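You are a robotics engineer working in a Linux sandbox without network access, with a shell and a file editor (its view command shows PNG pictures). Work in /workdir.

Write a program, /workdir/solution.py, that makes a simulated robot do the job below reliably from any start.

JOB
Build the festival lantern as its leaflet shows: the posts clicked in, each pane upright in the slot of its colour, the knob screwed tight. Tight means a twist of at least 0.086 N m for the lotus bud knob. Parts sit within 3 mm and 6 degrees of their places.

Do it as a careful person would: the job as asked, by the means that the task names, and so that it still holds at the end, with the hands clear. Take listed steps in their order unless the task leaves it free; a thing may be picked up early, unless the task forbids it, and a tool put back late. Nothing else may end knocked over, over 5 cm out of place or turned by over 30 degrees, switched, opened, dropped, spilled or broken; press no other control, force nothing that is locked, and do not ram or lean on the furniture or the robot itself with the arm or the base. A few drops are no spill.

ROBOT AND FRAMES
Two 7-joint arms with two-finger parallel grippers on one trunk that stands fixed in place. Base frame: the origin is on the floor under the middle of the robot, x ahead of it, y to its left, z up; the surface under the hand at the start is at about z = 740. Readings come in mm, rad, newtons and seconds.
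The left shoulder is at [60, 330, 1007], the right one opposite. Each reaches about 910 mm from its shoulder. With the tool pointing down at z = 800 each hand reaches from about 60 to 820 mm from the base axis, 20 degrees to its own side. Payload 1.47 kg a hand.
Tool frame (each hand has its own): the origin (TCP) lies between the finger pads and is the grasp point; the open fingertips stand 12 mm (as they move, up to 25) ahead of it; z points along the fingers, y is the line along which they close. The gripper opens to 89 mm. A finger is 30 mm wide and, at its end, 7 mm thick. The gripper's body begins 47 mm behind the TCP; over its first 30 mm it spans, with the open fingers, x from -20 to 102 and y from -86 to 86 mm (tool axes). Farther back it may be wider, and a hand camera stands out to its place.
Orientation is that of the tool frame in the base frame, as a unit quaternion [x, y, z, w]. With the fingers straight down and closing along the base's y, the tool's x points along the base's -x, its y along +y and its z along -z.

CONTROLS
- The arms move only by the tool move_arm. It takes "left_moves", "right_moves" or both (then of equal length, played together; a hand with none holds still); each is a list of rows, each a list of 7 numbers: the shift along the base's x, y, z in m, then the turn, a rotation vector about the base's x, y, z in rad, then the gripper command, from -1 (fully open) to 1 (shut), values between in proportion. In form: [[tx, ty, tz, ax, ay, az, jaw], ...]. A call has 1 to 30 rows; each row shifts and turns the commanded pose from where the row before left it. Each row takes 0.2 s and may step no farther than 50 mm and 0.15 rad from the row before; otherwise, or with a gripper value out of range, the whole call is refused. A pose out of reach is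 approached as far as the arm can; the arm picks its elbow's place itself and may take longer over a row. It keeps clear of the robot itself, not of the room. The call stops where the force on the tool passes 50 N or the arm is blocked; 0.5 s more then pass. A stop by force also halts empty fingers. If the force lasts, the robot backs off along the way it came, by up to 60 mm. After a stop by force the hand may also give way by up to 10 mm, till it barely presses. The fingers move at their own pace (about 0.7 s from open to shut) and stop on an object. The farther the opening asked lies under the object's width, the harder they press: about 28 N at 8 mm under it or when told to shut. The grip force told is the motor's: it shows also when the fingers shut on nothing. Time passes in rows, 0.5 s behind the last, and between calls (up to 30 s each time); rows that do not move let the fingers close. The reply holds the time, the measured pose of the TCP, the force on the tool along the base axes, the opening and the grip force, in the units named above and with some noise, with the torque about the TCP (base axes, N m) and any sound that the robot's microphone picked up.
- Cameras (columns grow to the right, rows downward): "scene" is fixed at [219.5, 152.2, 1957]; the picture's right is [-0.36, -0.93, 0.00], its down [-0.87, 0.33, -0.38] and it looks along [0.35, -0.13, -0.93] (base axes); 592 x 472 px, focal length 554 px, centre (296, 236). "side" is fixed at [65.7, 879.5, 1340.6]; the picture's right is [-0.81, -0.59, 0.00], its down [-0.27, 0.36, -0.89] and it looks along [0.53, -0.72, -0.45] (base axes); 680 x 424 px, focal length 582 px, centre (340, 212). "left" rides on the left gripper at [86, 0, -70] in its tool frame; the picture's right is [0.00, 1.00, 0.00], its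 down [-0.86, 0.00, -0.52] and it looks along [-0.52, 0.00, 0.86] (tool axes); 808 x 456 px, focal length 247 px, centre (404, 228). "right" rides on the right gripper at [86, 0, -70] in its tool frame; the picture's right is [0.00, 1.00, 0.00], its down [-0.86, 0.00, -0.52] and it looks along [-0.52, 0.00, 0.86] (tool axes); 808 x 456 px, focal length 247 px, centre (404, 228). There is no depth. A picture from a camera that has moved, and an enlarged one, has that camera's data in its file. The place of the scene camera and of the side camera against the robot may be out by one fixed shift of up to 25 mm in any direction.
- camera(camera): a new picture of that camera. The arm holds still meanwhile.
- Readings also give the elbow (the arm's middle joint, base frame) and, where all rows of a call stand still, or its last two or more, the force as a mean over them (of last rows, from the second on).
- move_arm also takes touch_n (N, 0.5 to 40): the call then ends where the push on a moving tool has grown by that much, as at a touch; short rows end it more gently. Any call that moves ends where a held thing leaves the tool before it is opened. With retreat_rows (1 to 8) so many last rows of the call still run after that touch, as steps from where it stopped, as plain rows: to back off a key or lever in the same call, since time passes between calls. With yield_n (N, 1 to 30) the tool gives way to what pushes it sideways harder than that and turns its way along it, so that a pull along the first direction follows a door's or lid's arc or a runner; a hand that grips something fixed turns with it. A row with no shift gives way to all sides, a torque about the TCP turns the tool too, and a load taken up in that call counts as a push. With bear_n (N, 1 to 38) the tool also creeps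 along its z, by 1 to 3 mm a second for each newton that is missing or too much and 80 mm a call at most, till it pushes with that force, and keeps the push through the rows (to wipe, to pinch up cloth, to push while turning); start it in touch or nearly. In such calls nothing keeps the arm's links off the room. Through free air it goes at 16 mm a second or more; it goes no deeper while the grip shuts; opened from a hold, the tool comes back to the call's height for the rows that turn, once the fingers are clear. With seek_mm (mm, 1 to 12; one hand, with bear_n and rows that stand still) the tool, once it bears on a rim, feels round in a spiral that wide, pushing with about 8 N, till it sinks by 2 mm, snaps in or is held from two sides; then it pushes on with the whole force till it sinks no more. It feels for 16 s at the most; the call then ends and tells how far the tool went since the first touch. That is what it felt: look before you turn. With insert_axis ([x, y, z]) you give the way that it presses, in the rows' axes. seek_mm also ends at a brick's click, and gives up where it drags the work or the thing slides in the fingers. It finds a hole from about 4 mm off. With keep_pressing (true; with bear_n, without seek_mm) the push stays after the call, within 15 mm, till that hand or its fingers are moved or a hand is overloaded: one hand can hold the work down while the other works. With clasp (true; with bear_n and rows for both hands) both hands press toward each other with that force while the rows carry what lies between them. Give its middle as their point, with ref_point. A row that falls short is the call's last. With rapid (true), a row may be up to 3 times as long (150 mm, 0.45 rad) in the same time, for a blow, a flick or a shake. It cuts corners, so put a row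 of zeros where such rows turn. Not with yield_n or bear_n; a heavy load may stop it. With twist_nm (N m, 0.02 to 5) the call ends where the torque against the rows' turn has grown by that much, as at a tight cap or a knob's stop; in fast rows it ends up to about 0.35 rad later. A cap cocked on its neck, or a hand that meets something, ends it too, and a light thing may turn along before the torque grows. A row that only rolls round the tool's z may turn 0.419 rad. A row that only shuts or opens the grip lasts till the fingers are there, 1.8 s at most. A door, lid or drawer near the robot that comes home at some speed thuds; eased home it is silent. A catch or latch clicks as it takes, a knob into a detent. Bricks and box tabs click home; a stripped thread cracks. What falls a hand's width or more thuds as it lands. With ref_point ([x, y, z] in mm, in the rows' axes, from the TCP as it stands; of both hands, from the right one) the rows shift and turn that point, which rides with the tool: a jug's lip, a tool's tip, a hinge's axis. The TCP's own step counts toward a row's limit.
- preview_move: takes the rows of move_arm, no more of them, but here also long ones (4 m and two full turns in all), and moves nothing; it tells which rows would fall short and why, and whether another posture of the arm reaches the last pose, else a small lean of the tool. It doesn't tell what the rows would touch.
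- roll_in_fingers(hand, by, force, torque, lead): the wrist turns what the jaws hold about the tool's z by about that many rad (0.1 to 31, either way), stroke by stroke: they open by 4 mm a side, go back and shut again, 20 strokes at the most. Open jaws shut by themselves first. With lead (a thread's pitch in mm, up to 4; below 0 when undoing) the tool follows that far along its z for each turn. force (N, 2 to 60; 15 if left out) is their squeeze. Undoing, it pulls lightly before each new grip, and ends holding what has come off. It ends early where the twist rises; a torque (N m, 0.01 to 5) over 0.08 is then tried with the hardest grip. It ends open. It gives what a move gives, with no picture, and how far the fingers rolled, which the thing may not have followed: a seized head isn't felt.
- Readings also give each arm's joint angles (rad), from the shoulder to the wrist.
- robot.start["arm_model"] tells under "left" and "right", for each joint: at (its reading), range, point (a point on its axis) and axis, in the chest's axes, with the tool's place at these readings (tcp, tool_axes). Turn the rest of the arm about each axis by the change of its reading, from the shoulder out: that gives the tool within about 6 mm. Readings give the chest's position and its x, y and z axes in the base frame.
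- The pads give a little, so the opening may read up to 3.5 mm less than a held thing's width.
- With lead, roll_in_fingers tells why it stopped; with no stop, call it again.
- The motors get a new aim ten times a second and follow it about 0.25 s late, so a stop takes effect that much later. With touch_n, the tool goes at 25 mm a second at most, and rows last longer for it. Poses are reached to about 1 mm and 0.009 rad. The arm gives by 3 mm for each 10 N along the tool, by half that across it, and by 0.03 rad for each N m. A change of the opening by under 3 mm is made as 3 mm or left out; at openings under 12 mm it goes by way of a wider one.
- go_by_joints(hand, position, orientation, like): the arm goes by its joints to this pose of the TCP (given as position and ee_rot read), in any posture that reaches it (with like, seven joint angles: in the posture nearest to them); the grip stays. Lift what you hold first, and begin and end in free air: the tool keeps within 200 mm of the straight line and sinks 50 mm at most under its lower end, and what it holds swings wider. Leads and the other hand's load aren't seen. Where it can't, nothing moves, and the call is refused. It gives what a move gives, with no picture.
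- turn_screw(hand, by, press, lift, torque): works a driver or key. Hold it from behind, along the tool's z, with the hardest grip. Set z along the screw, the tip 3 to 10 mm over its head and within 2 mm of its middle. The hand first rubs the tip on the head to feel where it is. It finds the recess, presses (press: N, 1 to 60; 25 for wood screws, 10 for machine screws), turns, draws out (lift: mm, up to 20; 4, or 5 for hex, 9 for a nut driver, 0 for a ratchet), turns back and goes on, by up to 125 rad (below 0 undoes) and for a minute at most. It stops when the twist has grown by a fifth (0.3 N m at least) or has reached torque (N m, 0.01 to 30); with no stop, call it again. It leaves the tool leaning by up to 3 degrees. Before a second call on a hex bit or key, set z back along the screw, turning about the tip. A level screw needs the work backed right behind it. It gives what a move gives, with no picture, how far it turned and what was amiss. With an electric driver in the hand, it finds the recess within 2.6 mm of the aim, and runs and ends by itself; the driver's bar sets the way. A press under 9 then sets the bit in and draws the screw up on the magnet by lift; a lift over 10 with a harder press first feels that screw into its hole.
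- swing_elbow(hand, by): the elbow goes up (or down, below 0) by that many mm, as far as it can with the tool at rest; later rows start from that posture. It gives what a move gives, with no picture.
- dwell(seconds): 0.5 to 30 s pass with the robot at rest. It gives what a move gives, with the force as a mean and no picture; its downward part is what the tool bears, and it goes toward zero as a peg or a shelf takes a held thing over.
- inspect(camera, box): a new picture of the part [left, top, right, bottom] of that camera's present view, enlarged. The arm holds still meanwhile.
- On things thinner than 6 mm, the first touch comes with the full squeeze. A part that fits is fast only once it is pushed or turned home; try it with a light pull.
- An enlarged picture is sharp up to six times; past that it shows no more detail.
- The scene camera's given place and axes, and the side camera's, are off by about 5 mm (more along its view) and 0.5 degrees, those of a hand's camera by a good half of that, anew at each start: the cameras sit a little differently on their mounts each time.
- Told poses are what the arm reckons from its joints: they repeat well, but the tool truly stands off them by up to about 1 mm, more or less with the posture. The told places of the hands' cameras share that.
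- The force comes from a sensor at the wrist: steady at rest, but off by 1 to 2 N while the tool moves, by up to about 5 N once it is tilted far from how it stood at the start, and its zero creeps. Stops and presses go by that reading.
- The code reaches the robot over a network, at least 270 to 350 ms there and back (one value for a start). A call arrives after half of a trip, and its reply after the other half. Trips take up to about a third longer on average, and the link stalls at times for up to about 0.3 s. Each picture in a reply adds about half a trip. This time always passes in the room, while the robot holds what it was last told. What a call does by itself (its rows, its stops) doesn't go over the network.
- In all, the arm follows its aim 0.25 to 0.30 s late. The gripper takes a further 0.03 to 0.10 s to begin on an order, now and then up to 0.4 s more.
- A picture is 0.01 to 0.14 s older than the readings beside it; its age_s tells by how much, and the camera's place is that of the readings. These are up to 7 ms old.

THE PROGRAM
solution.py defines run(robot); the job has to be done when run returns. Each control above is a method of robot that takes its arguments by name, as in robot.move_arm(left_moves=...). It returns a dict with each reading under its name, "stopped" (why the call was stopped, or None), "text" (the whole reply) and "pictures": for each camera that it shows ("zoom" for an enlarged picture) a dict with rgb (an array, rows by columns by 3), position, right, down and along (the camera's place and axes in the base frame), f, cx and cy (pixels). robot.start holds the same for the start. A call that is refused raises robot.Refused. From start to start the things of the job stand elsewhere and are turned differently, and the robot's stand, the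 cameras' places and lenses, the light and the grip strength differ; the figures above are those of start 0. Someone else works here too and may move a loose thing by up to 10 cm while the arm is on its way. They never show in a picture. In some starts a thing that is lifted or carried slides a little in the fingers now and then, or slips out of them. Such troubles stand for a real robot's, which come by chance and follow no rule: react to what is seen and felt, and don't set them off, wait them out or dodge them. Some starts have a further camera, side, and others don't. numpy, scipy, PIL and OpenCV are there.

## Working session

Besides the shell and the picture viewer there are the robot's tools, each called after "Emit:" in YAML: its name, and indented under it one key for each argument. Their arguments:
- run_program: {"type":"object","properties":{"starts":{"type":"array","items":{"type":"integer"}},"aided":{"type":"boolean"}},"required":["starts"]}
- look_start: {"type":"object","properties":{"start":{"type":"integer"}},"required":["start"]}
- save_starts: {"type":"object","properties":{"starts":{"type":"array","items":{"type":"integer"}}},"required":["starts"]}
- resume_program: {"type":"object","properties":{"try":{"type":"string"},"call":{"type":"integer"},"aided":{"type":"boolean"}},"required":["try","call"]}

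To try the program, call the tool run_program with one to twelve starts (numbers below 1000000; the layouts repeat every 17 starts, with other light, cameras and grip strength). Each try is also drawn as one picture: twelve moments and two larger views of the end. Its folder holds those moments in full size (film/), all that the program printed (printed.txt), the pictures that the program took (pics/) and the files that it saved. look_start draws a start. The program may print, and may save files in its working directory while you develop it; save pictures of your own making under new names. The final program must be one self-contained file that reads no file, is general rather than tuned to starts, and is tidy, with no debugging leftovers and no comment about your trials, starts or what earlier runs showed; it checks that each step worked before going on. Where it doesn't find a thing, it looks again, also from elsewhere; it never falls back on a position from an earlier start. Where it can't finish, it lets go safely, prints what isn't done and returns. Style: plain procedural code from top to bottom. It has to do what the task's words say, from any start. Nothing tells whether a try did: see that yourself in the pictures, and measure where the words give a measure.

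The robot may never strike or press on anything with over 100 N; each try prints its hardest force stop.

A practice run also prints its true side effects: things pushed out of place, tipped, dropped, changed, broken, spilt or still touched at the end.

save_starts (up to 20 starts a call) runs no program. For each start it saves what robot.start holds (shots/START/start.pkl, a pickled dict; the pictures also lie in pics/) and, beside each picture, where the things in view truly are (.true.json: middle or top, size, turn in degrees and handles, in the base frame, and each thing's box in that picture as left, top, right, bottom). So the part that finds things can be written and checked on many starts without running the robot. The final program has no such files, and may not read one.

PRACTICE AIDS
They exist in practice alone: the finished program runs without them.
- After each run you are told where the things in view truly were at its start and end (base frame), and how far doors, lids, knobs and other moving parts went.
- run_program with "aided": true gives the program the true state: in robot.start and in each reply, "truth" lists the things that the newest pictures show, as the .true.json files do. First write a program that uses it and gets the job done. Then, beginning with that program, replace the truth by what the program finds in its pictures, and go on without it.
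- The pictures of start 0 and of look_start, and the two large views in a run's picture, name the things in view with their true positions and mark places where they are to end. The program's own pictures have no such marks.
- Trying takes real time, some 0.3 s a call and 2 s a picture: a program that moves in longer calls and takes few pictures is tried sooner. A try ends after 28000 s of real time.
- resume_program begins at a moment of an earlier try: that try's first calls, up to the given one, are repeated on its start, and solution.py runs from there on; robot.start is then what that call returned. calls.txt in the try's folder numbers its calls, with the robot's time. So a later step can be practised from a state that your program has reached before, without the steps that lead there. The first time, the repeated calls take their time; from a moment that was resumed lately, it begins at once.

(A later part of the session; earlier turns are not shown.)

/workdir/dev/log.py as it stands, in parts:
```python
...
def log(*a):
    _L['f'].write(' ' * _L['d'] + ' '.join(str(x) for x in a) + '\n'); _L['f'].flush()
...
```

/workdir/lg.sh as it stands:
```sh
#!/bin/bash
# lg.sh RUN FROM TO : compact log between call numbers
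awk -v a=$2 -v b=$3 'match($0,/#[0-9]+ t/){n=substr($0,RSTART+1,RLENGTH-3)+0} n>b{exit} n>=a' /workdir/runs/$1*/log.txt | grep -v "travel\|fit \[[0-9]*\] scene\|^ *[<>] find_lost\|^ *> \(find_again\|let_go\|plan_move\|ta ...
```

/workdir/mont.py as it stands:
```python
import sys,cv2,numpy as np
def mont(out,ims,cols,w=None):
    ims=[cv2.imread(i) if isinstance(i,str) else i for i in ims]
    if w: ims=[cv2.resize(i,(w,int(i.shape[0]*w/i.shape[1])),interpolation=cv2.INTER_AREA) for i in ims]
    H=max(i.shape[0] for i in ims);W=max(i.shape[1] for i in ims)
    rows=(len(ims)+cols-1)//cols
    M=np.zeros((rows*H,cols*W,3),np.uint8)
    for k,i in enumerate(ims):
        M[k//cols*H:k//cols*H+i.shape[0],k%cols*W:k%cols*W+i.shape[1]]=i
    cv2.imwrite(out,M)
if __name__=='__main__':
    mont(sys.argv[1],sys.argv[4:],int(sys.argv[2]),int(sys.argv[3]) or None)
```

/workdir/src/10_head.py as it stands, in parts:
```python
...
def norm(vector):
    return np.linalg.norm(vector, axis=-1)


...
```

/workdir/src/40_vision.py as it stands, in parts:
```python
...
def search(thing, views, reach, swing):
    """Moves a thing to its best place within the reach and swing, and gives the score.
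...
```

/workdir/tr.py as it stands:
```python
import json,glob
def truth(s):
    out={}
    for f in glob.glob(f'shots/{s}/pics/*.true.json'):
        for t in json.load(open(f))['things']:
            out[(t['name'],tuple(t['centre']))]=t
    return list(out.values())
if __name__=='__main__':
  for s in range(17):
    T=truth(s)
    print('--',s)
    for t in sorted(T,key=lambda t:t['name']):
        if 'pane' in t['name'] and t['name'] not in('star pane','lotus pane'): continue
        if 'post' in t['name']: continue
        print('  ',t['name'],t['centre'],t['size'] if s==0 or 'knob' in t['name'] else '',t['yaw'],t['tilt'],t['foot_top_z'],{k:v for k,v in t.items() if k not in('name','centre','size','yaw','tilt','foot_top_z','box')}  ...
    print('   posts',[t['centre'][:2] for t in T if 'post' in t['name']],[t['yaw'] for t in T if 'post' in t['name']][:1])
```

```bash
cd /workdir && W=150 ./lg.sh 018_start0 20 140 | sed 's/ T \[[^]]*\]//' | head -90
```

```text
#21 t51 l13 [600.6 -13.4 930.9] F [0.1 0. -0.4] w 88.9 0.1 
sight left base [670. -52. 741.1] yaw 21.0 z [0.1 0.2]
#23 t59 l27 [419.3 699.3 1040.4] F [0.5 0.2 -0.3] w 88.9 0.0 
#24 t65 r25 [646.8 -56.6 945.1] F [0. -0.2 0.1] w 88.9 0.1 
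sight right base [667.8 -50.8 739.6] yaw 20.9 z [-0.5 0.1]
#26 t71 r17 [646.7 -56.7 930.8] F [0.5 -0.8 0.2] w 88.9 0.0 
sight right base [668.9 -50.1 740.6] yaw 20.9 z [-0.3 -0. ]
#28 t76 r17 [647.2 -57.3 944.6] F [0.4 -0.3 0.1] w 88.9 0.0 
sight right base [667.6 -47.9 739.6] yaw 20.8 z [-0. 0.1]
#30 t81 r13 [639.7 -60.7 930. ] F [-0.1 -0.2 0.1] w 88.9 0.0 
sight right base [669. -49.6 739.4] yaw 20.8 z [-0.2 -0.1]
#32 t88 r25 [418.1 -700.3 1041. ] F [0.1 -0.1 0. ] w 88.9 0.0 
#33 t90 r1 [420.6 -699.8 1040. ] F [-0.1 0. -0.1] w 88.9 0.2 
solved base [666.2 -49.8 740. ] yaw 21.1 z [-0. -0.]
resid scene [666.2 -49.8 740.3] yaw 21.1 z [-0. -0.]
resid side [667.2 -50. 739.9] yaw 21.3 z [0. -0.]
resid left [665.3 -50.8 739.9] yaw 21.1 z [0.1 -0.1]
resid left [665.4 -49.5 739.6] yaw 21.0 z [0.1 -0.1]
resid left [665.3 -49.2 740. ] yaw 21.1 z [-0.1 -0. ]
resid left [666.2 -50. 739.9] yaw 21.1 z [-0.1 -0. ]
resid right [667.2 -48.5 740.2] yaw 21.1 z [-0.4 0. ]
resid right [666.7 -50.3 740. ] yaw 21.0 z [-0.3 0.1]
resid right [666.9 -50.2 740.1] yaw 21.0 z [-0.1 0.3]
resid right [666.6 -49.5 739.9] yaw 21.0 z [-0.1 -0. ]
< calibrate True (10s)
> read_colours
fit [20, 21] scene pane 1 [625.6 -242.2 745.2] yaw -84.9 z [0.3 -0.2] moved [-0.9 0.6 -0.8] 0.4deg ev 0.73 0.51 461
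fit [20, 21] scene pane 2 [660.5 -238.8 745.8] yaw -84.8 z [0.3 -0.3] moved [-0.8 0.8 -0.2] 0.4deg ev 0.86 0.60 459
< read_colours None 
< survey True (25s)
CHECKPOINT 37 bring pane 1
> bring pane 1 [@base]
< plan_move [@base right grip0/5 3.14 0.00] 
> grasp pane 1 right grip0/5 3.14
#39 t101 r22 [625.5 -242.8 924.2] F [-0.2 -0.1 0. ] w 16.8 0.1 
fit [32] right rack [714.2 -235.5 740. ] yaw -85.0 z [0. 0.] moved [-0.4 0.3 -0. ] 0.1deg ev 0.88 0.41 267
fit [33] right pane 1 [627.3 -243.4 745.9] yaw -85.0 z [0. 0.1] moved [0.3 -0.9 -0.1] 0.2deg ev 0.99 0.75 251
< look_at True 
#41 t103 r1 [627. -242.8 920.4] F [0. 0.1 0. ] w 16.8 0.1 
#42 t106 r2 T5 [627.3 -243.4 859.1] F [0.1 -0.1 0. ] w 16.8 0.1 
#43 t107 r1 [627.4 -243.4 859.5] F [0. 0. 0.1] w 4.7 26.5 
< grasp True 
#44 t109 r1 T6 [627.2 -243.3 887.4] F [-0.4 0.1 -0.4] w 4.7 26.9 
< take True 
> put pane 1 @base 0.00
#45 t115 r21 [621.2 -103.8 1020.3] F [0.1 -0.6 0.1] w 4.7 26.2 
> watch left pane 1 @base
#46 t120 l18 [596.2 123.9 1019.8] F [0.1 -0.3 -0.3] w 88.9 0.0 
< watch True 
fit [34, 35, 36] right pane 1 [621.4 -102.6 906.5] yaw 141.4 z [-0.1 -0.7] moved [0.4 1. 0.6] 0.6deg ev 0.99 0.69 589
fit [34, 35, 36] right base [666.6 -48.3 740.3] yaw 21.1 z [-0. -0.] moved [0.8 1.5 0.3] 0.1deg ev 0.91 0.69 1200
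< look_at_joint True 
> insert pane 1 @base 3.14
#50 t122 r1 [622.7 -102.1 1020. ] F [-0.1 0.2 0.5] w 4.7 26.8 
#51 t128 r4 T5 [622.9 -102.7 890.4] F [0.1 -0.1 0.2] w 4.7 26.4 
fit [37, 38] right pane 1 [623.3 -103. 777.4] yaw 141.0 z [-0.2 0.1] moved [0.1 -0.1 -0.1] 0.1deg ev 0.97 0.64 429
fit [37, 38] right base [666.6 -49.2 740.5] yaw 21.1 z [0. -0.1] moved [-0. -0.8 0.5] 0.1deg ev 0.90 0.78 800
< look_at_joint True 
> enter pane 1 @base 3.14 [0. 0. 0.] [-0.1 0.2 0.5]
#54 t131 r1 [622.9 -102.3 888.4] F [-0.1 0.1 0.1] w 4.7 26.0 
#55 t132 r1 [623.1 -103.4 887.5] F [-0.1 0. 0.1] w 4.7 26.0 
#56 t133 r1 [622.9 -103.4 887.5] F [0.2 -0.1 0. ] w 4.7 26.1 
#57 t134 r1 [623.3 -102.4 887.3] F [-0.2 0.1 0. ] w 4.7 26.4 
#58 t135 r1 [622.8 -103.2 885.8] F [-0.2 0.2 0. ] w 4.7 26.4 
#59 t136 r1 [623. -103.4 886.1] F [-0.2 0. 0.3] w 4.7 26.7 
#60 t137 r1 [622.8 -103.3 885.9] F [0. -0.1 0.1] w 4.7 26.4 
#61 t138 r1 [622.9 -103.5 886. ] F [-0.1 -0.1 0. ] w 4.7 26.8 
#62 t139 r1 [623.5 -103.6 885.3] F [-0.1 -0.1 0. ] w 4.7 26.5 
#63 t140 r1 [623.5 -103.6 885.3] F [0.2 -0.1 0.1] w 4.7 26.5 
#64 t141 r1 [623.1 -103.2 884. ] F [0. -0.2 0.1] w 4.7 26.5 
#65 t142 r1 [623.1 -103.2 882.9] F [-0.1 -0.2 0.2] w 4.7 26.2 
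#66 t143 r1 [623.3 -103.4 881.3] F [0. 0. 0.3] w 4.7 26.3 
< enter True 
> lower pane 1 @base
#67 t145 r7 T3 [622.8 -102.6 871.5] F [0.2 -0.1 0.7] w 4.7 26.5 STOP7 the force on the tool changed 
< lower True 
< insert True 
< put True 
> release pane 1 @base right
#68 t146 r1 [622.8 -102.6 871.5] F [0.1 0. 0.4] w 16.8 0.0 
#69 t148 r2 [623. -102.5 937.4] F [0.1 -0.4 0.5] w 16.8 0.0 
> fit_seated pane 1 @base [view:right view:left]
fit [39, 40] right base [666.6 -48.2 740.1] yaw 21.1 z [0. -0.2] moved [0.1 0.9 -0.4] 0.1deg ev 0.94 0.73 800
fit [39, 40] right pane 1 [622. -104.4 759.7] yaw 140.8 z [6. 7.] moved [-1. -1.3 1.3] 1.3deg ev 0.63 0.48 450
< fit_seated True 
< release False 
< plan_move [@base left grip30/5 3.14 0.00] 
> grasp pane 1 left grip30/5 3.14
#73 t156 r23 [419.5 -700.7 1039.8] F [0.2 -0.1 0.2] w 16.8 0.0 
#74 t161 l20 [611. -62.5 926.4] F [0.4 0. -0.2] w 16.8 0.1 
```

```bash
cd /workdir && for r in 018_start0 018_start7 021_start7; do echo "== $r"; W=110 ./lg.sh $r 74 900 | sed 's/ T \[[^]]*\]//' | grep -v "^#\|resid\|^mount\|^END\|^fit.* base \|^fit.* rack " | grep "False\|None\|plan_move\|release" | head -24; done; grep -B6 -A3 "left the tool" runs/015_start0/log.txt | cut -c1-170 | sed 's/ T \[[^]]*\]//' | head -20
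```

```text
== 018_start0
< lower False 
< insert False 
< look_at_joint False (3s)
< lower False 
< insert False 
< put False (6s)
< put False 
< put_back False 
< bring False (12s)
< grasp False 
< grasp False 
< grasp False 
< grasp False 
< grasp False 
< grasp False 
< grasp False 
< grasp False 
< grasp False 
< grasp False 
< grasp False 
< grasp False 
< grasp False 
< grasp False 
< grasp False 
== 018_start7
< enter False 
< enter False 
< enter False 
< enter False 
< enter False 
< insert False 
< enter False 
< enter False 
< enter False 
< enter False 
< enter False 
< insert False 
< put False (4s)
< look_at_joint False 
< look_at_joint False 
< look_at_joint False 
< put False (6s)
< put_back False (6s)
< bring False (12s)
< look_at False 
< grasp False 
< look_at False 
< grasp False 
< look_at False 
== 021_start7
< enter False 
< enter False 
< insert False 
< insert False 
< put False (4s)
< look_at_joint False 
< lower False 
< insert False 
< look_at_joint False 
< put False (6s)
< put_back False (6s)
< bring False (12s)
< look_at False 
< grasp False 
< look_at False 
< grasp False 
< look_at False 
< grasp False 
< look_at False 
< grasp False 
< look_at False 
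< grasp False 
< look_at False 
< grasp False 
    #62 t142  l1  [403.1 -54.7 773.2] F [0.2 0.5 0.3] w 24.2 16.2  
   < grasp True 
   #63 t143  l1 {'touch_n': 6} [403.1 -54.4 784.6] F [ 0.2  0.4 -0.3] w 24.2 16.5  
  < take True 
  > put knob @None 5.24
   > travel left [ 468.9 -299.6  783.3]
    #64 t151  l30  [ 468.2 -298.   783.2] F [ 0.5 -0.2  0.1] w 17.6 0.1 stopped in row 30 (left hand): the held thing left the tool; the commanded pose is
   < travel False 
  < put False 
  fit [53] scene leaflet [728.8 310.4 739.9] yaw 0.4 z [-0.  0.] moved [ 0.1 -0.1 -0.1] 0.0deg ev 0.99 0.66 400
```

```bash
cd /workdir && W=135 ./lg.sh 017_start10 52 137 | sed 's/ T \[[^]]*\]//' | head -120
```

```text
#55 t120 l24 [720.4 218.4 833. ] F [0.1 -0.1 0. ] w 41.6 0.1 
fit [43] left knob [713.8 230.4 751.6] yaw -61.9 z [27. -50.4] moved [0.4 0.4 -0.4] 0.5deg ev 0.81 0.83 117
< look_at True 
#57 t121 l1 [720.5 217.7 826.7] F [-0.1 -0.2 -0.1] w 41.6 0.1 
#58 t124 l2 T5 [722. 214.3 767.1] F [-0.1 -0.1 -0.2] w 41.6 0.1 
#59 t126 l1 T5 [722.8 213.5 767. ] F [0.2 0.1 0.1] w 41.6 0.1 
#60 t127 l1 T5 [722.8 213.4 767.1] F [-0.1 -0.2 -0.4] w 41.6 0.2 
#61 t129 l1 [722.8 213.4 767.1] F [0.1 -0.1 -0.3] w 26.7 27.3 
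< grasp True 
#62 t130 l1 T6 [723.3 214.1 779.3] F [0.3 -0.3 -0.4] w 26.7 27.8 
< take True 
> put knob @None 0.00
#63 t138 l30 [515.4 534.3 860.5] F [-0.1 -0.1 -0.4] w 26.7 27.2 
#64 t140 l7 [482.4 556.8 783.1] F [0. -0.1 -0.6] w 26.7 26.9 
#65 t141 l1 [482.1 555.9 783. ] F [-0.1 -0.1 -0.2] w 26.7 27.2 
> lower knob @None
#66 t144 l10 T3 [482.8 555.6 767. ] F [0. 0. -0.1] w 26.7 27.5 STOP10 the force on the tool changed 
< lower True 
< put True 
> release knob @None left
#67 t145 l1 [482.8 555.6 767. ] F [0. 0.1 -0.4] w 42.1 0.1 
#68 t147 l2 [484.7 552.1 831.6] F [0. 0. -0.4] w 42.1 0.1 
fit [44] left knob [499.5 542.4 751.5] yaw 126.7 z [-34.8 45.3] moved [0.6 -1.2 -0.5] 1.4deg ev 0.82 0.84 116
< look_at True 
< release True 
> find base view:scene [664.7 -4.8 757.8] 140
< find True 
> find rack view:scene [653. -174.3 751. ] 140
< find True 
< plan_move [@None left grip60/26.6 6.22 4.97] 
> grasp knob left grip60/26.6 6.22
#73 t155 l9 [461.1 583.1 829.5] F [0.3 -0.1 -0.1] w 42.1 0.1 
fit [56] left knob [499.1 543.3 751.9] yaw 127.0 z [-35. 45.2] moved [-0.4 0.9 -0.1] 0.3deg ev 0.82 0.76 90
< look_at True 
#75 t157 l1 [462.6 583.2 826.2] F [-0.2 -0.6 -0.2] w 42.1 0.1 
#76 t160 l2 T5 [481.3 564. 772. ] F [-0.2 0. 0.1] w 42.1 0.0 
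#77 t163 l1 [481.2 564. 772.2] F [0. -0.3 -0.1] w 26.5 27.3 
< grasp True 
#78 t164 l1 T6 [481.3 563.3 783.6] F [0. -0.3 -0.5] w 26.5 0.2 
< take False 
> find base view:scene [664.7 -4.8 757.8] 140
< find True 
> find_seated knob scene
< find_seated False 
> find knob view:scene
< find True 
< plan_move [@None left grip60/26.6 0.07 4.97] 
> grasp knob left grip60/26.6 0.07
#83 t176 l30 [487.2 525.5 819.6] F [0.2 0. -0.5] w 42.1 0.0 
#84 t179 l9 [498.2 519.5 829.2] F [-0.2 0.1 -0.2] w 42.1 0.0 
fit [67] left knob [490.9 574.8 752.2] yaw -74.3 z [15.5 -55. ] moved [0.5 0. 0.2] 5.2deg ev 0.48 0.70 90
< look_at True 
#86 t181 l2 [499.9 521. 826.5] F [0.5 0.2 -0.1] w 42.1 0.1 
#87 t182 l1 [501.4 522.2 826.4] F [0.1 -0.1 -0.2] w 42.1 0.1 
#88 t185 l2 T5 [497.2 548.3 772.3] F [0.3 0. -0.2] w 42.1 0.1 
#89 t186 l1 T5 [496.7 548.8 772.1] F [0. -0.2 -0.3] w 42.1 0.0 
#90 t188 l1 [496.9 548.8 772.3] F [0.3 -0.4 -0.4] w 25.9 27.9 
< grasp True 
#91 t190 l1 T6 [496.9 548.4 784.5] F [0. 0. -0.4] w 25.9 27.9 
< take True 
> put knob @None 4.97
#92 t198 l30 [456.9 -165.3 949.6] F [0.2 -1. -0.2] w 25.9 27.0 
#93 t201 l10 [380.9 -239. 782.1] F [0.2 -0.2 -0.5] w 25.9 27.5 
> lower knob @None
#94 t203 l9 T3 [380.9 -239.2 778.5] F [0.1 -0.2 0.1] w 25.9 27.3 STOP5 the force on the tool changed 
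< lower False 
< put False 
> put_back knob @None
> put knob @None 0.00
#95 t211 l30 [537.8 473.5 949.6] F [0.1 -0.1 -0.4] w 25.9 27.2 
#96 t214 l10 [489.4 547.2 786.8] F [0.2 0.4 -0.5] w 25.9 27.7 
> lower knob @None
#97 t217 l9 T3 [489.8 547.5 772.5] F [-0.2 -0.3 -0.2] w 25.9 27.3 STOP9 the force on the tool changed 
< lower True 
< put True 
> release knob @None left
#98 t218 l1 [489.8 547.6 772.5] F [-0.1 -0.2 0.1] w 41.6 0.1 
#99 t220 l2 [498.5 519.6 830.7] F [-0.3 0.1 -0.7] w 41.6 0.1 
fit [68] left knob [478.6 570.9 751.6] yaw -60.1 z [30.4 -48.4] moved [-0.4 -0.3 -0.4] 2.1deg ev 0.49 0.83 98
< look_at True 
< release True 
< put_back True 
> find base view:scene [664.7 -4.8 757.8] 140
< find True 
> find rack view:scene [652.9 -174.7 751. ] 140
< find True 
< plan_move [@None left grip-30/26.6 3.14 1.57] 
> grasp knob left grip-30/26.6 3.14
#104 t232 l30 [521.1 501.8 806.4] F [0. 0.4 -0.2] w 41.6 0.1 
#105 t234 l4 [522.9 500.3 804.1] F [0.2 0.5 -0.1] w 41.6 0.0 
fit [79] left knob [481.2 570.7 752.1] yaw -63.7 z [27.3 -50.2] moved [0.2 -1. 0.1] 1.0deg ev 0.41 0.71 117
> find knob view:left [489. 554.3 752.9] 150
fit [80] left knob [488.7 557.9 740.1] yaw 0.0 z [0. 0.] moved [0.8 -1.1 0.1] 0.0deg ev 0.48 0.79 86
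< find True 
< look_at False 
< grasp False 
< take False 
> find base view:scene [664.7 -4.8 757.8] 140
< find True 
> find_seated knob scene
< find_seated False 
> find knob view:scene
< find False 
> find_seated knob side
< find_seated False 
> find knob view:side
< find False 
#113 t248 l24 [419.5 700.1 1039.3] F [0.1 -0.4 -0.1] w 41.6 0.0 
#114 t250 go_by_joints l0 [419.9 700.3 1040.8] F [0.2 -0.1 0.1] w 41.6 0.1 
> find_seated knob scene
< find_seated False 
> find knob view:scene
< find True 
< plan_move [@None left grip0/26.6 0.46 0.00] 
> grasp knob left grip0/26.6 0.46
#117 t255 l11 [485.8 556.1 833.1] F [0.1 -0.2 0. ] w 41.6 0.0 
fit [90] left knob [489.8 557.3 739.9] yaw -0.0 z [0. 0.] moved [0.5 0.3 -0.1] 0.0deg ev 0.56 0.64 88
< look_at True 
#119 t257 l1 [489.1 557.2 829.2] F [-0.2 -0.1 -0.3] w 41.6 0.1 
#120 t260 l2 T5 [489.3 557.3 768.2] F [0.1 -0.2 0. ] w 41.6 0.1 
```

```bash
cd /workdir && python3 mont.py v/a.png 3 520 runs/017_start10/f00{56,67,68,79,80,90}.jpg; W=135 ./lg.sh 017_start10 121 137 | sed 's/ T \[[^]]*\]//' | head -30; grep -n "#7[789] \|#8[0-3] " runs/017_start10/calls.txt | head; sed -n 76,84p runs/017_start10/calls.txt | cut -c1-200
```

```text
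#121 t262 l1 [489.5 557.4 768.6] F [0.4 -0.5 0.3] w 39.2 28.1 
#122 t263 l1 [489.4 557.5 768.6] F [0.1 0. -0.1] w 41.3 0.0 
#123 t264 l2 [489.3 557.6 833.5] F [0.3 0. -0.8] w 41.3 0.0 
< grasp False 
< take False 
> find base view:scene [664.7 -4.8 757.8] 140
< find True 
< plan_move [@None left grip0/26.6 0.46 0.00] 
> grasp knob left grip0/26.6 0.46
#126 t269 l2 [487.3 550.9 833.3] F [0.4 0. -0.5] w 41.3 0.1 
fit [101] left knob [494.3 548. 740. ] yaw -0.0 z [-0. 0.] moved [0.4 -0. 0. ] 0.0deg ev 0.36 0.61 90
> find knob view:left [486.9 551. 759.6] 150
fit [102] left knob [496.9 536.8 751.5] yaw 117.2 z [-26.1 50.9] moved [0.6 0.1 -0.5] 0.7deg ev 0.89 0.81 106
< find True 
< look_at True 
#130 t277 l20 [468.8 611.5 775.9] F [10.1 -3.3 29.9] w 41.3 0.2 
#131 t278 l2 [469.3 613.5 775.6] F [0.4 -0.1 -0.2] w 41.3 0.1 STOP2 the force on the tool passed i
#132 t279 l1 [470.6 612.8 776.4] F [2.4 -0.1 2.3] w 41.3 0.0 stops so far: 1, the hardest at 62 N
#133 t280 l2 [443.5 671.6 780.1] F [0.3 -0.4 -0.3] w 41.3 0.2 stops so far: 1, the hardest at 62 N
< grasp False 
< take False 
> find base view:scene [664.7 -4.8 757.8] 140
< find False 
< plan_move [@None left grip60/26.6 6.22 4.97] 
> grasp knob left grip60/26.6 6.22
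< grasp False 
< take False 
> find base view:scene [664.7 -4.8 757.8] 140
< find False 
< plan_move [@None left grip-30/26.6 3.14 1.57] 
76 160.3 s move_arm
77 162.6 s move_arm
78 163.9 s move_arm
79 164.2 s camera
80 165.6 s inspect
81 167.0 s camera
82 168.4 s inspect
83 176.4 s move_arm
84 179.1 s move_arm
```

View /workdir/v/a.png

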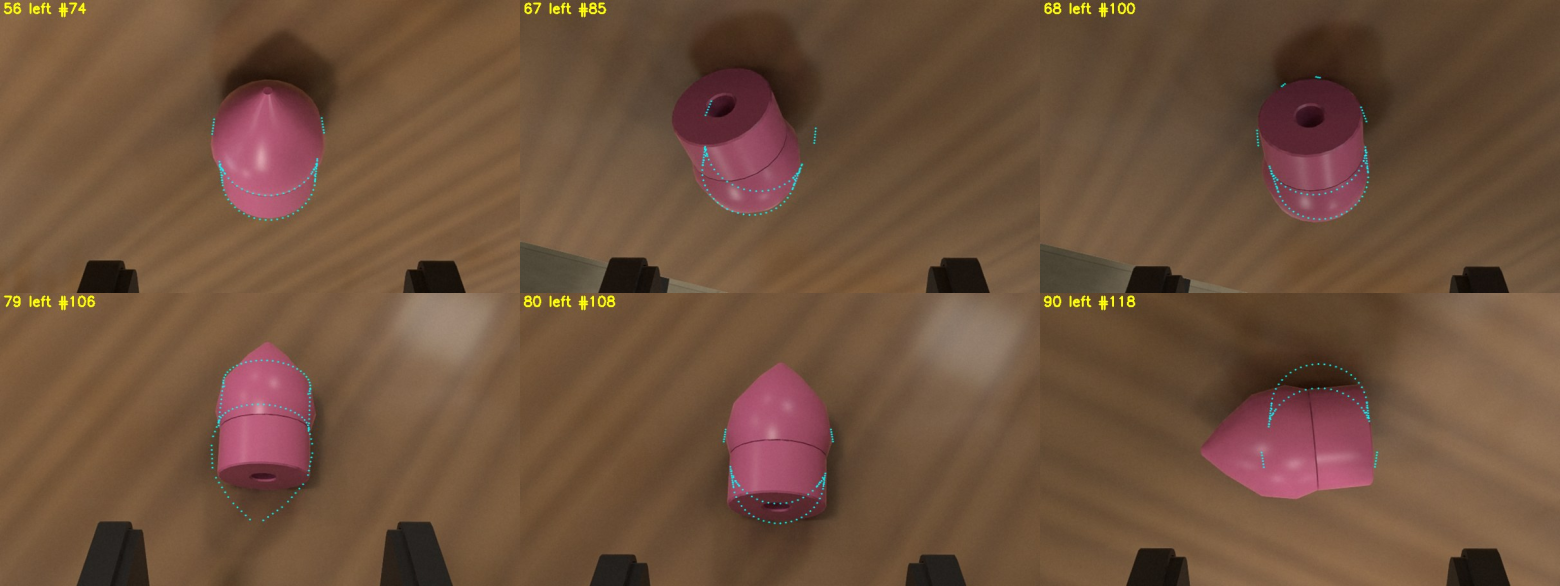

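```bash
cd /workdir && cat > dev/slides.py <<'E'
import re,sys,glob,numpy as np
for f in sorted(sum([glob.glob(f'runs/{a}*/log.txt') for a in sys.argv[1:]],[])):
    out=[];n=0;inj=False;first=False;carries=0
    for l in open(f):
        m=re.search(r'#(\d+) t(\d+)',l)
        if m:
            n=int(m[1]); t=int(m[2])
            if 'left the tool' in l: out.append(f'#{n}t{t}:LEFT')
        if '< take True' in l: carries+=1
        if '> look_at_joint' in l: inj=True;first=True;low='[] 0.1' in l
        elif inj and first and l.strip().startswith('fit'):
            first=False
            m=re.search(r'\] \w+ (\w+).*moved \[(.*?)\] ([\d.]+)deg ev ([\d.]+)',l)
            d=np.linalg.norm([float(x) for x in m[2].split()])
            if d>3.5 or float(m[3])>3 or float(m[4])<.7: out.append(f"#{n}t{t}:{m[1]}{'L' if low else ''} {d:.0f}mm {m[3]}d ev{m[4]}")
    print(f[5:-8],carries,'carries:',', '.join(out[:14]))
E
python3 dev/slides.py 012 015 016 017 018 019 020 021 022; W=150 ./lg.sh 021_start7 44 75 | sed 's/ T \[[^]]*\]//' | head -50
```

```text
012_start6 26 carries: #1133t1683:roof 0mm 1.5d ev0.45, #1138t1689:roof 0mm 1.4d ev0.53, #1143t1695:roof 0mm 1.4d ev0.64, #1239t1794:roof 0mm 0.2d ev0.64, #1258t1835:roof 1mm 1.3d ev0.40, #1263t1842:roof 1mm 0.8d ev0.47, #1268t1848:roof 0mm 1.0d ev0.56, #1273t1854:roof 0mm 1.1d ev0.63, #1283t1864:roof 2mm 1.0d ev0.58, #1289t1870:roof 1mm 1.2d ev0.50, #1295t1877:roof 1mm 1.2d ev0.60, #2201t3118:roof 1mm 0.6d ev0.57, #2300t3230:roof 1mm 0.9d ev0.62
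015_start0 12 carries: #64t151:LEFT
015_start12 2 carries: 
017_start0 11 carries: 
017_start10 2 carries: 
017_start12 12 carries: 
017_start7 13 carries: 
018_start0 2 carries: 
018_start2 1 carries: 
018_start7 1 carries: 
019_start2 1 carries: 
020_start2 1 carries: 
020_start7 1 carries: 
021_start2 1 carries: 
021_start7 1 carries: #97t222:pane 2mm 1.0d ev0.64
022_start2 1 carries: 
022_start4 1 carries: 
022_start7 1 carries: #53t138:LEFT, #423t690:LEFT
#44 t110 r2 T5 [573.8 -193.9 860.3] F [0. -0.2 -0.4] w 16.8 0.2 
#45 t112 r1 T5 [573.9 -193.9 860.6] F [0.1 -0.1 -0.4] w 16.8 0.0 
#46 t113 r1 T5 [574.5 -193.7 859.3] F [0.2 -0.4 -0.7] w 16.8 0.0 
#47 t114 r1 T5 [574.9 -194.2 859.6] F [-0.1 0. -0.7] w 16.8 0.2 
#48 t115 r1 [575.1 -194.5 859.4] F [-0.4 0. -0.8] w 4.8 24.4 
< grasp True 
#49 t117 r1 T6 [575.3 -194.2 887.5] F [-0.1 -0.1 -0.9] w 4.8 24.7 
< take True 
> put pane 1 @base 3.14
#50 t122 r15 [542.8 26.4 1021.5] F [0. -0.1 -0.8] w 4.8 24.3 
#51 t122 r1 [542.9 26.4 1020.2] F [0.1 -0.1 -1. ] w 4.8 24.7 
> watch left pane 1 @base
#52 t128 l22 [586. 252.9 932.5] F [1. -0.9 1.5] w 88.8 0.0 
#53 t129 l1 [586.1 253.2 930.4] F [1. -0.8 1.8] w 88.8 0.1 
< watch True 
fit [34, 35, 36] right pane 1 [542.9 28.5 907.2] yaw -78.4 z [0.2 -0.2] moved [0.2 1.4 0.3] 0.6deg ev 0.85 0.63 511
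fit [34, 35, 36] right base [610.7 42.3 739.5] yaw -17.9 z [-0. -0.] moved [0.4 0.7 -0.5] 0.1deg ev 0.85 0.68 1200
< look_at_joint True 
> insert pane 1 @base 0.00
#57 t138 r4 T5 [542.3 26.5 894.2] F [0.3 -0.3 -0.4] w 4.8 25.0 STOP4 the force on the tool changed 
< insert False 
#58 t139 r4 [541.8 26.1 1018. ] F [0.1 -0.2 -1.3] w 4.8 24.2 
#59 t145 l22 [419.5 700.3 1041.7] F [0. 0.2 0. ] w 88.8 0.1 
#60 t146 l1 [420. 700.1 1039.5] F [0.1 0. 0.1] w 88.8 0.0 
#61 t147 r2 [541.8 26.3 1018.3] F [0.1 -0.3 -0.9] w 4.8 24.2 
> watch left pane 1 @base
#62 t153 l22 [585.7 254.3 930.6] F [1. -0.9 1.4] w 88.8 0.1 
< watch True 
fit [37, 38, 39] right pane 1 [542.7 27.3 905.3] yaw -78.0 z [-0.1 0.3] moved [0.7 0.1 0.1] 0.3deg ev 0.85 0.61 509
fit [37, 38, 39] right base [610.7 42.6 739.6] yaw -17.9 z [-0. -0.] moved [0. 0.3 -0.4] 0.1deg ev 0.85 0.69 1200
< look_at_joint True 
> insert pane 1 @base 0.00
#66 t161 r4 T5 [543.2 26.8 894. ] F [-0.6 -0.1 3.6] w 4.8 24.7 
fit [40, 41] right pane 1 [544.4 29.5 781. ] yaw -77.5 z [-0.3 -0.5] moved [-0.6 0.9 -0. ] 0.7deg ev 0.86 0.52 373
fit [40, 41] right base [611.5 42.5 739.9] yaw -18.0 z [-0. 0.] moved [0.8 -0.1 -0.1] 0.1deg ev 0.85 0.73 800
< look_at_joint True 
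> enter pane 1 @base 0.00 [0. 0. 0.] [0.1 -0.1 -1. ]
#69 t163 r1 [543.6 27. 894. ] F [-0.6 -0.9 6.4] w 4.8 24.9 
< enter False 
#70 t164 r1 [543. 26.4 894. ] F [0.1 0.8 1.4] w 4.8 24.5 
> enter pane 1 @base 0.00 [-0.5 -0.6 0. ] [0.1 -0.1 -1. ]
#71 t166 r1 [543.2 26.4 894. ] F [-0.6 0.4 4.3] w 4.8 24.8 
< enter False 
#72 t167 r1 [542.1 25.9 894.6] F [-0.1 0.3 -1.2] w 4.8 24.4 
> enter pane 1 @base 0.00 [0.4 0.9 -0. ] [0.1 -0.1 -1. ]
#73 t168 r1 [543.4 26.4 894.2] F [-0.3 -1.2 1.8] w 4.8 24.0 
< enter False 
#74 t169 r1 [542.9 26.6 897.1] F [-0.1 -0.3 -1. ] w 4.8 24.3 
> enter pane 1 @base 0.00 [0.1 0.2 -0. ] [0.1 -0.1 -1. ]
#75 t170 r1 [543.1 27. 895.4] F [-0.3 -0.1 -0.9] w 4.8 24.2 
```

```bash
cd /workdir && python3 mont.py v/a.png 3 520 runs/021_start7/f00{34,35,36,40,41}.jpg runs/022_start7/f0027.jpg
```

```text
(no output)
```

View /workdir/v/a.png

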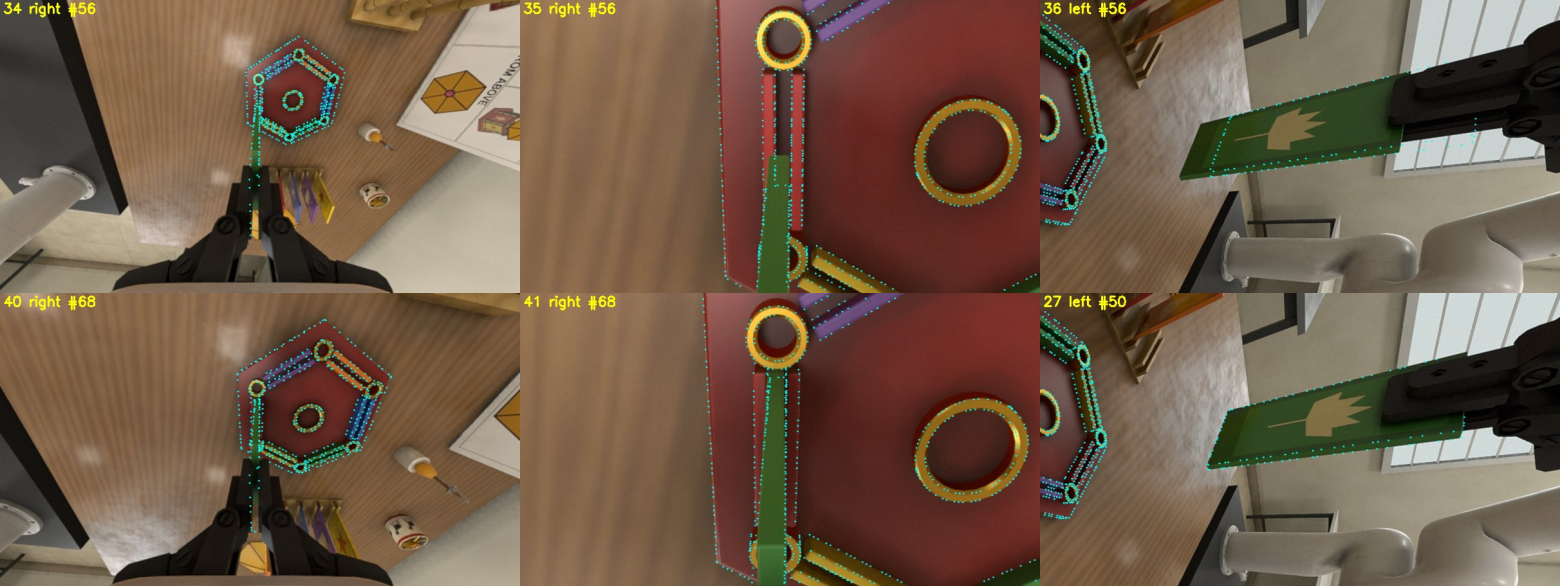

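```bash
cd /workdir && for r in 017_start0 017_start7 017_start12 015_start0; do echo "== $r"; awk '/> look_at_joint/{f=($0~/\[\] 0.1/)?0:1} f&&/fit/{f=0; match($0,/\] [a-z]+ [a-z]+/); a=substr($0,RSTART+2,RLENGTH-2); match($0,/fit \[[0-9]+/); b=substr($0,RSTART+5,RLENGTH-5); match($0,/ev [0-9.]+/); printf "%s:%s %s; ",b,a,substr($0,RSTART+3,RLENGTH-3)} /< (lower|insert|enter|take|put|grasp) False/{printf "[%s] ", $2}' runs/$r/log.txt | sed 's/left //g; s/right //g'; echo; done; W=130 ./lg.sh 018_start0 74 125 | sed 's/ T \[[^]]*\]//' | grep -v " [lr]1 \[" | head -40
```

```text
== 017_start0
44:lamp 0.95; 57:drum 0.97; 88:post 0.90; 100:post 0.92; 112:post 0.90; 124:post 0.87; 137:post 0.90; [enter] 152:post 0.91; 165:pane 0.89; [lower] [insert] 173:pane 0.81; 187:pane 0.88; 
== 017_start7
[grasp] [take] [grasp] [take] 65:lamp 0.92; 79:drum 0.90; 108:post 0.91; 122:post 0.94; 137:post 0.90; 151:post 0.85; 166:post 0.84; 179:post 0.89; 190:post 0.87; 203:pane 0.92; 217:pane 0.95; 230:pane 0.80; 
== 017_start12
44:lamp 0.94; [grasp] [take] 66:drum 0.92; 97:post 0.94; 111:post 0.97; 126:post 0.91; 141:post 0.92; 157:post 0.91; 170:post 0.86; 186:pane 0.98; 209:pane 0.93; 223:pane 0.93; 
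== 015_start0
[grasp] [take] [grasp] [take] [put] 71:lamp 0.96; 85:drum 0.96; [put] 115:post 0.92; [put] 129:post 0.91; [put] 142:post 0.90; [put] 156:post 0.93; [put] 170:post 0.88; [put] 183:post 0.89; [put] 196:post 0.89; [put] 209:post 0.91; 
#74 t161 l20 [611. -62.5 926.4] F [0.4 0. -0.2] w 16.8 0.1 
fit [46] left base [665.5 -49.9 739.8] yaw 21.0 z [0. 0.] moved [-0.1 0.3 -0.2] 0.1deg ev 0.88 0.69 400
fit [47] left pane 1 [622.2 -104. 757.6] yaw 140.6 z [4.1 5.1] moved [-0.2 0.2 -0.2] 0.5deg ev 1.00 0.85 66
< look_at True 
#79 t169 l2 T5 [626.8 -91.2 869.9] F [0.2 0.2 0.2] w 16.8 0.1 
< grasp True 
#81 t177 l4 T6 [627.1 -91.1 1017.7] F [0.1 -0.3 0. ] w 4.7 26.1 
< take True 
> put pane 1 @base 0.00
#82 t178 l4 [618.7 -101.7 1018.4] F [0.2 0.4 -0.2] w 4.7 26.3 
> watch right pane 1 @base
#83 t182 r13 [535. -316.8 929.5] F [0.2 0.3 -0.1] w 88.9 0.0 
< watch True 
fit [48, 49, 50] left pane 1 [622.7 -104.6 907.5] yaw 140.2 z [-0.3 0.3] moved [-0.2 -0.2 1.5] 1.1deg ev 0.92 0.78 382
fit [48, 49, 50] left base [665.5 -49.9 739.8] yaw 20.9 z [0. 0.] moved [-0. 0. -0.2] 0.1deg ev 0.79 0.70 1200
< look_at_joint True 
> insert pane 1 @base 3.14
#87 t190 l4 T5 [617.8 -101.4 888.4] F [-0.1 0.3 -0.1] w 4.7 26.0 
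fit [51, 52] left pane 1 [621. -104.2 777.5] yaw 140.6 z [0.1 0.1] moved [0.1 0.2 -0. ] 0.2deg ev 0.91 0.47 245
fit [51, 52] left base [665.3 -49.9 739.7] yaw 21.0 z [-0. -0.] moved [-0.2 0. -0.3] 0.1deg ev 0.89 0.75 774
< look_at_joint True 
> enter pane 1 @base 3.14 [0. 0. 0.] [-0.1 0.4 0.1]
< enter True 
> lower pane 1 @base
#104 t207 l7 T3 [618.3 -100.8 878.4] F [0.6 0.3 0.9] w 5.1 26.3 STOP3 the force on the tool changed 
< lower False 
< insert False 
#105 t209 l4 [617.6 -100.4 1015.8] F [0.3 0.3 -0.6] w 4.7 26.4 
#106 t212 r13 [419.1 -701.4 1039.6] F [0.2 0.1 0.2] w 88.9 0.2 
#108 t214 l2 [618.2 -100.9 1016.1] F [0.2 0.6 -0.1] w 4.7 26.2 
> watch right pane 1 @base
#109 t218 r11 [500.3 -400. 930. ] F [0.3 0.5 0. ] w 88.9 0.1 
< watch True 
fit [53, 54, 55] left pane 1 [621.1 -103.3 906.3] yaw 141.4 z [0.1 0.1] moved [0.1 -0.1 1.1] 0.2deg ev 0.89 0.75 416
fit [53, 54, 55] left base [665.4 -49.8 739.8] yaw 20.9 z [-0. -0.] moved [0.1 0. -0.2] 0.1deg ev 0.76 0.72 1200
fit [56, 57, 58] left pane 1 [621.1 -103.3 906.3] yaw 141.4 z [0.1 0.1] moved [0. 0. 0.1] 0.0deg ev 0.88 0.74 417
fit [56, 57, 58] left base [665.4 -49.8 739.8] yaw 20.9 z [-0. -0.] moved [0.1 0. -0.2] 0.1deg ev 0.76 0.72 1200
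> find base view:left [665.3 -49.9 757.8] 150
fit [59] left base [665.3 -49.7 740. ] yaw 20.7 z [0. 0.] moved [0.2 0. -0. ] 0.3deg ev 0.90 0.75 400
< find True 
```

```bash
cd /workdir
cat dev/off.py; grep -h "w 5[0-9]\.[0-9] " runs/017_start*/log.txt | awk '{for(i=1;i<=NF;i++) if($i=="w") print $(i+1),$(i+2)}' | sort | uniq -c | sort -rn | head -8; grep -n "fit\|grasp\|#" runs/017_start7/log.txt | sed -n '/> grasp knob/,/grasp lamp/p' | cut -c1-150 | sed 's/ T \[[^]]*\]//' | grep -v "scene" | head -50
```

```text
# offline helpers
import glob,pickle,sys,time,json,os
sys.path.insert(0,'/workdir'); os.chdir('/workdir')
exec(''.join(open(f).read() for f in sorted(glob.glob('/workdir/src/*.py'))))
from mont import mont
from tr import truth
np.set_printoptions(suppress=True,precision=2,linewidth=170)
draw_shapes()
def init(d):
    STATE.clear(); THINGS.clear(); STATE.update({k:v for k,v in d.items() if k!='pictures'})
    read_arm_model(d)
    STATE['gains']={}; STATE['mounts']={c:ORIGIN for c in d['pictures']}
    STATE['first views']={c:make_view(c,p) for c,p in d['pictures'].items()}
def overlay(view,things,k=1):
    im=np.clip(view['rgb'][:,:,::-1],0,255).astype(np.uint8).copy()
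    if k!=1: im=cv2.resize(im,None,fx=k,fy=k,interpolation=cv2.INTER_CUBIC)
    if not things: return im
    P,n=edges_in_sight(view,things,3000)
    for q in (project(view,P)+.5)*k-.5: cv2.circle(im,tuple((q*8).round().astype(int).tolist()),5,(255,255,0),-1,cv2.LINE_AA,3)
    return im
class Still:
    """a robot that stands parked; zooms are cut from saved tiles"""
    def __init__(s,d):
        s.start=d; s.d=d
        for t in d['tiles']: t['rgb']=cv2.imdecode(t['rgb'],1)
    def camera(s,camera): return {'pictures':{camera:s.d['pictures'][camera]}}
    def inspect(s,camera,box):
        p=dict(s.d['pictures'][camera]); H,W=p['rgb'].shape[:2]; k=min(W/(box[2]-box[0]),H/(box[3]-box[1]))
        z=dict(p,f=p['f']*k,cx=(p['cx']-box[0])*k,cy=(p['cy']-box[1])*k); size=(round((box[2]-box[0])*k),round((box[3]-box[1])*k)); out=np.zeros((size[1],size[0],3),np.uint8)
        for t in [p]+(s.d['tiles'] if camera=='scene' else []):
            a=z['f']/t['f']; M=np.array([[a,0,z['cx']-.5-a*(t['cx']-.5)],[0,a,z['cy']-.5-a*(t['cy']-.5)]])
            cv2.warpAffine(t['rgb'],M,size,out,cv2.INTER_LINEAR,cv2.BORDER_TRANSPARENT)
        z['rgb']=out; return {'pictures':{'zoom':z}}
import zlib
def snap(run,fid):
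    """state just before fit number fid of a run -> views, free, args"""
    d=glob.glob(f'/workdir/runs/{run}*')[0]; f=open(d+'/snaps.bin','rb')
    while True:
        k,b=pickle.load(f)
        if k>fid: break
        last=b
        if k==fid: break
    st,th,vs,(free,a)=pickle.loads(zlib.decompress(last)); STATE.clear(); STATE.update(st); THINGS.clear()
    for n,t in th.items(): THINGS[n]=dict(t,shape=SHAPES[t['kind']])
    for v in vs:
        js=[(abs(int(os.path.basename(j).split('_')[0])-v['call']*1.03),j) for j in glob.glob(d+'/pics/*.json') if (lambda c:abs(c['f']-v['f'])<.06 and norm(vec(*c['position'])-v['told'][0])<.11 and abs(c['cx']-.5-v['centre'][0])<.11)(json.load(open(j)))]
        p=min(js)[1][:-4]+'png'; v['rgb']=cv2.imread(p)[:,:,::-1].astype(np.float32)*STATE['gains'].get(v['camera'],1); v['maps']={}
    return vs,[(THINGS[n],p,w) for n,p,w in free],a
      5 53.4 7.5
      4 53.4 7.7
      4 53.3 5.4
      3 53.5 7.2
      3 53.5 6.9
      3 53.3 4.9
      2 53.5 7.5
      2 53.5 7.3
136:   > grasp knob right grip60/26.6 6.22
138:     #40 t104  r30  [ 682.2 -113.1  927.3] F [ 0.4 -0.3 -0.5] w 42.0 0.0  
139:     #41 t109  r19  [459.4 294.7 832.1] F [ 0.  -0.2 -0.9] w 42.0 0.0  
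140:     #42 t110  r1  [460.6 295.2 830.3] F [-0.2 -0.4 -0.4] w 42.0 0.1  
144:      fit [32] right knob [515.3 298.6 751.9] yaw 177.3 z [-57.1   2.7] moved [ 0.6 -0.2 -0.1] 0.1deg ev 0.83 0.78 89
147:    #44 t112  r1  [460.5 296.  826.4] F [ 0.1 -0.4 -0.5] w 42.0 0.0  
148:    #45 t116  r2 {'touch_n': 5} [488.9 298.4 772.1] F [-0.4 -0.6 -0.6] w 42.0 0.1  
149:    #46 t117  r1  [488.7 298.4 772. ] F [-0.4 -0.6 -0.6] w 18.1 0.1  
151:     #47 t118  r1  [488.7 298.4 772. ] F [-0.3 -0.5 -0.6] w 42.0 0.0  
152:     #48 t120  r2  [460.1 296.3 830.2] F [-0.4 -0.4 -0.8] w 42.0 0.1  
154:   < grasp False 
172:   > grasp knob right grip-30/26.6 3.14
174:     #50 t129  r30  [433.1 301.7 806.5] F [-0.3 -0.5 -1. ] w 42.0 0.0  
175:     #51 t130  r2  [431.9 302.2 805.5] F [-0.1 -0.5 -0.8] w 42.0 0.0  
179:      fit [42] right knob [518.7 307.3 752. ] yaw -167.1 z [-55.7 -12.8] moved [-0.5  0.2 -0. ] 11.0deg ev 0.05 0.00 117
181:       fit [43] right knob [413.3 201.8 751.9] yaw 42.5 z [42.2 38.6] moved [-0.   0.1 -0.1] 0.4deg ev 0.57 0.75 82
185:   < grasp False 
201:   > grasp knob left grip60/26.6 6.22
202:    #56 t142  r30  [ 665.4 -342.   963.2] F [ 0.1 -0.2 -1.4] w 42.0 0.0  
203:    #57 t148  r24  [ 420.  -700.4 1043.3] F [-0.2 -0.1 -0.6] w 42.0 0.1  
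204:    #58 t149  r1  [ 420.4 -700.2 1040.3] F [ 0.  -0.1 -0.7] w 42.0 0.0  
206:     #59 t153  l18  [451.1 243.  830.8] F [ 0.2 -1.   1.1] w 41.2 0.0  
210:      fit [53] left knob [411.5 201.5 752.4] yaw 35.0 z [46.9 32.7] moved [2.2 2.5 0.4] 3.0deg ev 0.75 0.78 103
213:    #61 t155  l2  [453.  236.9 826.8] F [ 0.2 -0.9  1. ] w 41.2 0.1  
214:    #62 t159  l2 {'touch_n': 5} [433.2 217.4 772.4] F [ 0.1 -1.3  1.1] w 41.2 0.0  
215:    #63 t160  l1  [432.8 217.3 772.3] F [ 0.  -1.1  0.9] w 26.5 25.5  
216:   < grasp True 
217:   #64 t162  l1 {'touch_n': 6} [432.8 217.1 784.7] F [ 0.  -1.2  0.9] w 26.5 25.6  
221:    #65 t170  l30  [ 506.3 -188.6  906.9] F [1.6 1.7 0.4] w 26.5 25.5  
222:    #66 t173  l12  [ 456.2 -314.1  783.6] F [1.6 1.4 0.7] w 26.5 25.2  
225:    #67 t176  l10 {'touch_n': 3} [ 456.3 -314.5  769.8] F [1.9 1.  1.1] w 26.5 25.4 stopped in row 10 (left hand): the force on
230:    #68 t177  l1  [ 456.3 -314.4  769.7] F [1.7 1.3 0.8] w 42.0 0.0  
231:    #69 t179  l2  [ 428.1 -264.9  801.6] F [1.8 1.2 0.9] w 42.0 0.0  
235:     fit [54] left knob [ 465.  -327.1  739.9] yaw -56.3 z [-0.  0.] moved [-0.3  0.1 -0.1] 0.0deg ev 0.82 0.70 90
257:  > grasp lamp left grip45/30 5.89
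```

```bash
cd /workdir && grep -n "fit\|grasp\|#" runs/015_start0/log.txt | sed -n '/> grasp knob/,/grasp lamp/p' | cut -c1-150 | sed 's/ T \[[^]]*\]//; s/  */ /g' | grep -v "scene" | head -42; ls runs/017_start7/film | head -20
```

```text
140: > grasp knob right grip60/26.6 6.22
142: #40 t98 r21 [386.5 16.2 830.1] F [ 0.5 -0.3 -0.4] w 41.3 0.0 
146: fit [32] right knob [416.5 66. 752.2] yaw -127.9 z [-35.1 -45.1] moved [-0.3 -0.4 0.2] 0.8deg ev 0.87 0.83 89
149: #42 t100 r1 [387. 20.4 826.8] F [ 0.1 -0.2 -0.3] w 41.3 0.0 
150: #43 t103 r2 {'touch_n': 5} [401. 43.9 772.2] F [ 0.4 -0.3 -0.2] w 41.3 0.1 
151: #44 t105 r1 [400.9 43.8 772.4] F [0.2 0. 0. ] w 17.2 0.0 
153: #45 t106 r1 [400.9 43.8 772.4] F [ 0.3 -0.4 -0.2] w 41.3 0.1 
154: #46 t107 r2 [385.7 18.4 830. ] F [ 0.4 0.3 -0.3] w 41.3 0.1 
156: < grasp False 
174: > grasp knob left grip60/26.6 0.07
176: #48 t116 r25 [ 330. -570.4 1070.2] F [ 0. -0.1 0. ] w 41.3 0.1 
179: #49 t123 l30 [376. 59.7 845.4] F [ 0. 0.6 -0.2] w 41.3 0.0 
180: #50 t124 l3 [378.8 26.1 831.1] F [-0.1 0.3 0.1] w 41.3 0.1 
184: fit [42] left knob [411.2 71.5 752.1] yaw -123.1 z [-31.2 -47.9] moved [-0. -0.4 0.1] 0.2deg ev 0.27 0.00 100
186: fit [43] left knob [431.7 -46.6 751.8] yaw -162.3 z [-54.5 -17.4] moved [-0.5 -0.1 -0.2] 1.0deg ev 0.54 0.78 114
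190: < grasp False 
205: > grasp knob left grip60/26.6 0.07
207: #55 t132 l8 [377.5 -58.5 830.1] F [0. 0.3 0.1] w 41.3 0.2 
211: fit [52] left knob [428.7 -46. 752.4] yaw -159.2 z [-53.4 -20.3] moved [-1.5 -0.9 0.4] 1.5deg ev 0.52 0.84 100
214: #57 t134 l1 [377.4 -59. 826. ] F [0.3 0.7 0.1] w 41.3 0.0 
215: #58 t135 l1 [377. -60.2 826.3] F [0.3 0.4 0. ] w 41.3 0.0 
216: #59 t138 l2 {'touch_n': 5} [402.4 -55. 772.8] F [0.3 0.5 0.5] w 41.3 0.1 
217: #60 t139 l1 {'touch_n': 5} [403.5 -55.2 772.5] F [ 0.1 0.5 -0.4] w 41.3 0.0 
218: #61 t140 l1 {'touch_n': 5} [403.3 -54.5 772.7] F [0.2 0.3 0. ] w 41.3 0.0 
219: #62 t142 l1 [403.1 -54.7 773.2] F [0.2 0.5 0.3] w 24.2 16.2 
220: < grasp True 
221: #63 t143 l1 {'touch_n': 6} [403.1 -54.4 784.6] F [ 0.2 0.4 -0.3] w 24.2 16.5 
225: #64 t151 l30 [ 468.2 -298. 783.2] F [ 0.5 -0.2 0.1] w 17.6 0.1 stopped in row 30 (left hand): the held thing left the too
245: > grasp knob left grip-30/26.6 3.14
247: #68 t156 l2 [ 471.2 -293. 805.1] F [0.3 0. 0.3] w 41.7 0.0 
251: fit [61] left knob [ 517.1 -361.2 751.3] yaw 123.9 z [-31.9 47.4] moved [ 0.2 -0.2 -0.7] 0.2deg ev 0.79 0.82 117
254: #70 t158 l1 [ 471.9 -295.1 801.2] F [0.6 0.2 0. ] w 41.7 0.1 
255: #71 t161 l2 {'touch_n': 5} [ 501.7 -336.3 768.6] F [0.2 0.3 0.1] w 41.7 0.0 
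256: #72 t162 l1 {'touch_n': 5} [ 500.3 -337.1 768.2] F [-0.2 0. -0.8] w 41.7 0.1 
257: #73 t163 l1 {'touch_n': 5} [ 500.4 -337. 768.1] F [ 0.3 0.2 -0.2] w 41.7 0.0 
258: #74 t165 l1 [ 500.7 -336.9 768.1] F [0.2 0.1 0. ] w 26.1 25.1 
259: < grasp True 
260: #75 t166 l1 {'touch_n': 6} [ 500.8 -336.1 779.7] F [ 0.3 0.2 -0.5] w 26.1 25.2 
264: #76 t173 l30 [ 475.8 -301.2 860. ] F [ 0.4 0. -0.3] w 26.1 24.7 
265: #77 t175 l5 [ 475.8 -299.4 784.9] F [ 0.4 0.1 -0.5] w 26.1 24.4 
266: #78 t176 l1 [ 475.9 -300.8 785.1] F [ 0.2 0.5 -0.7] w 26.1 24.6 
269: #79 t179 l9 {'touch_n': 3} [ 476.3 -300.3 768.3] F [ 0. 0. -0.4] w 26.1 24.3 
00_0s.png
01_46s.png
02_92s.png
03_142s.png
04_229s.png
05_332s.png
06_458s.png
07_539s.png
08_634s.png
09_759s.png
10_892s.png
11_1023s.png
```

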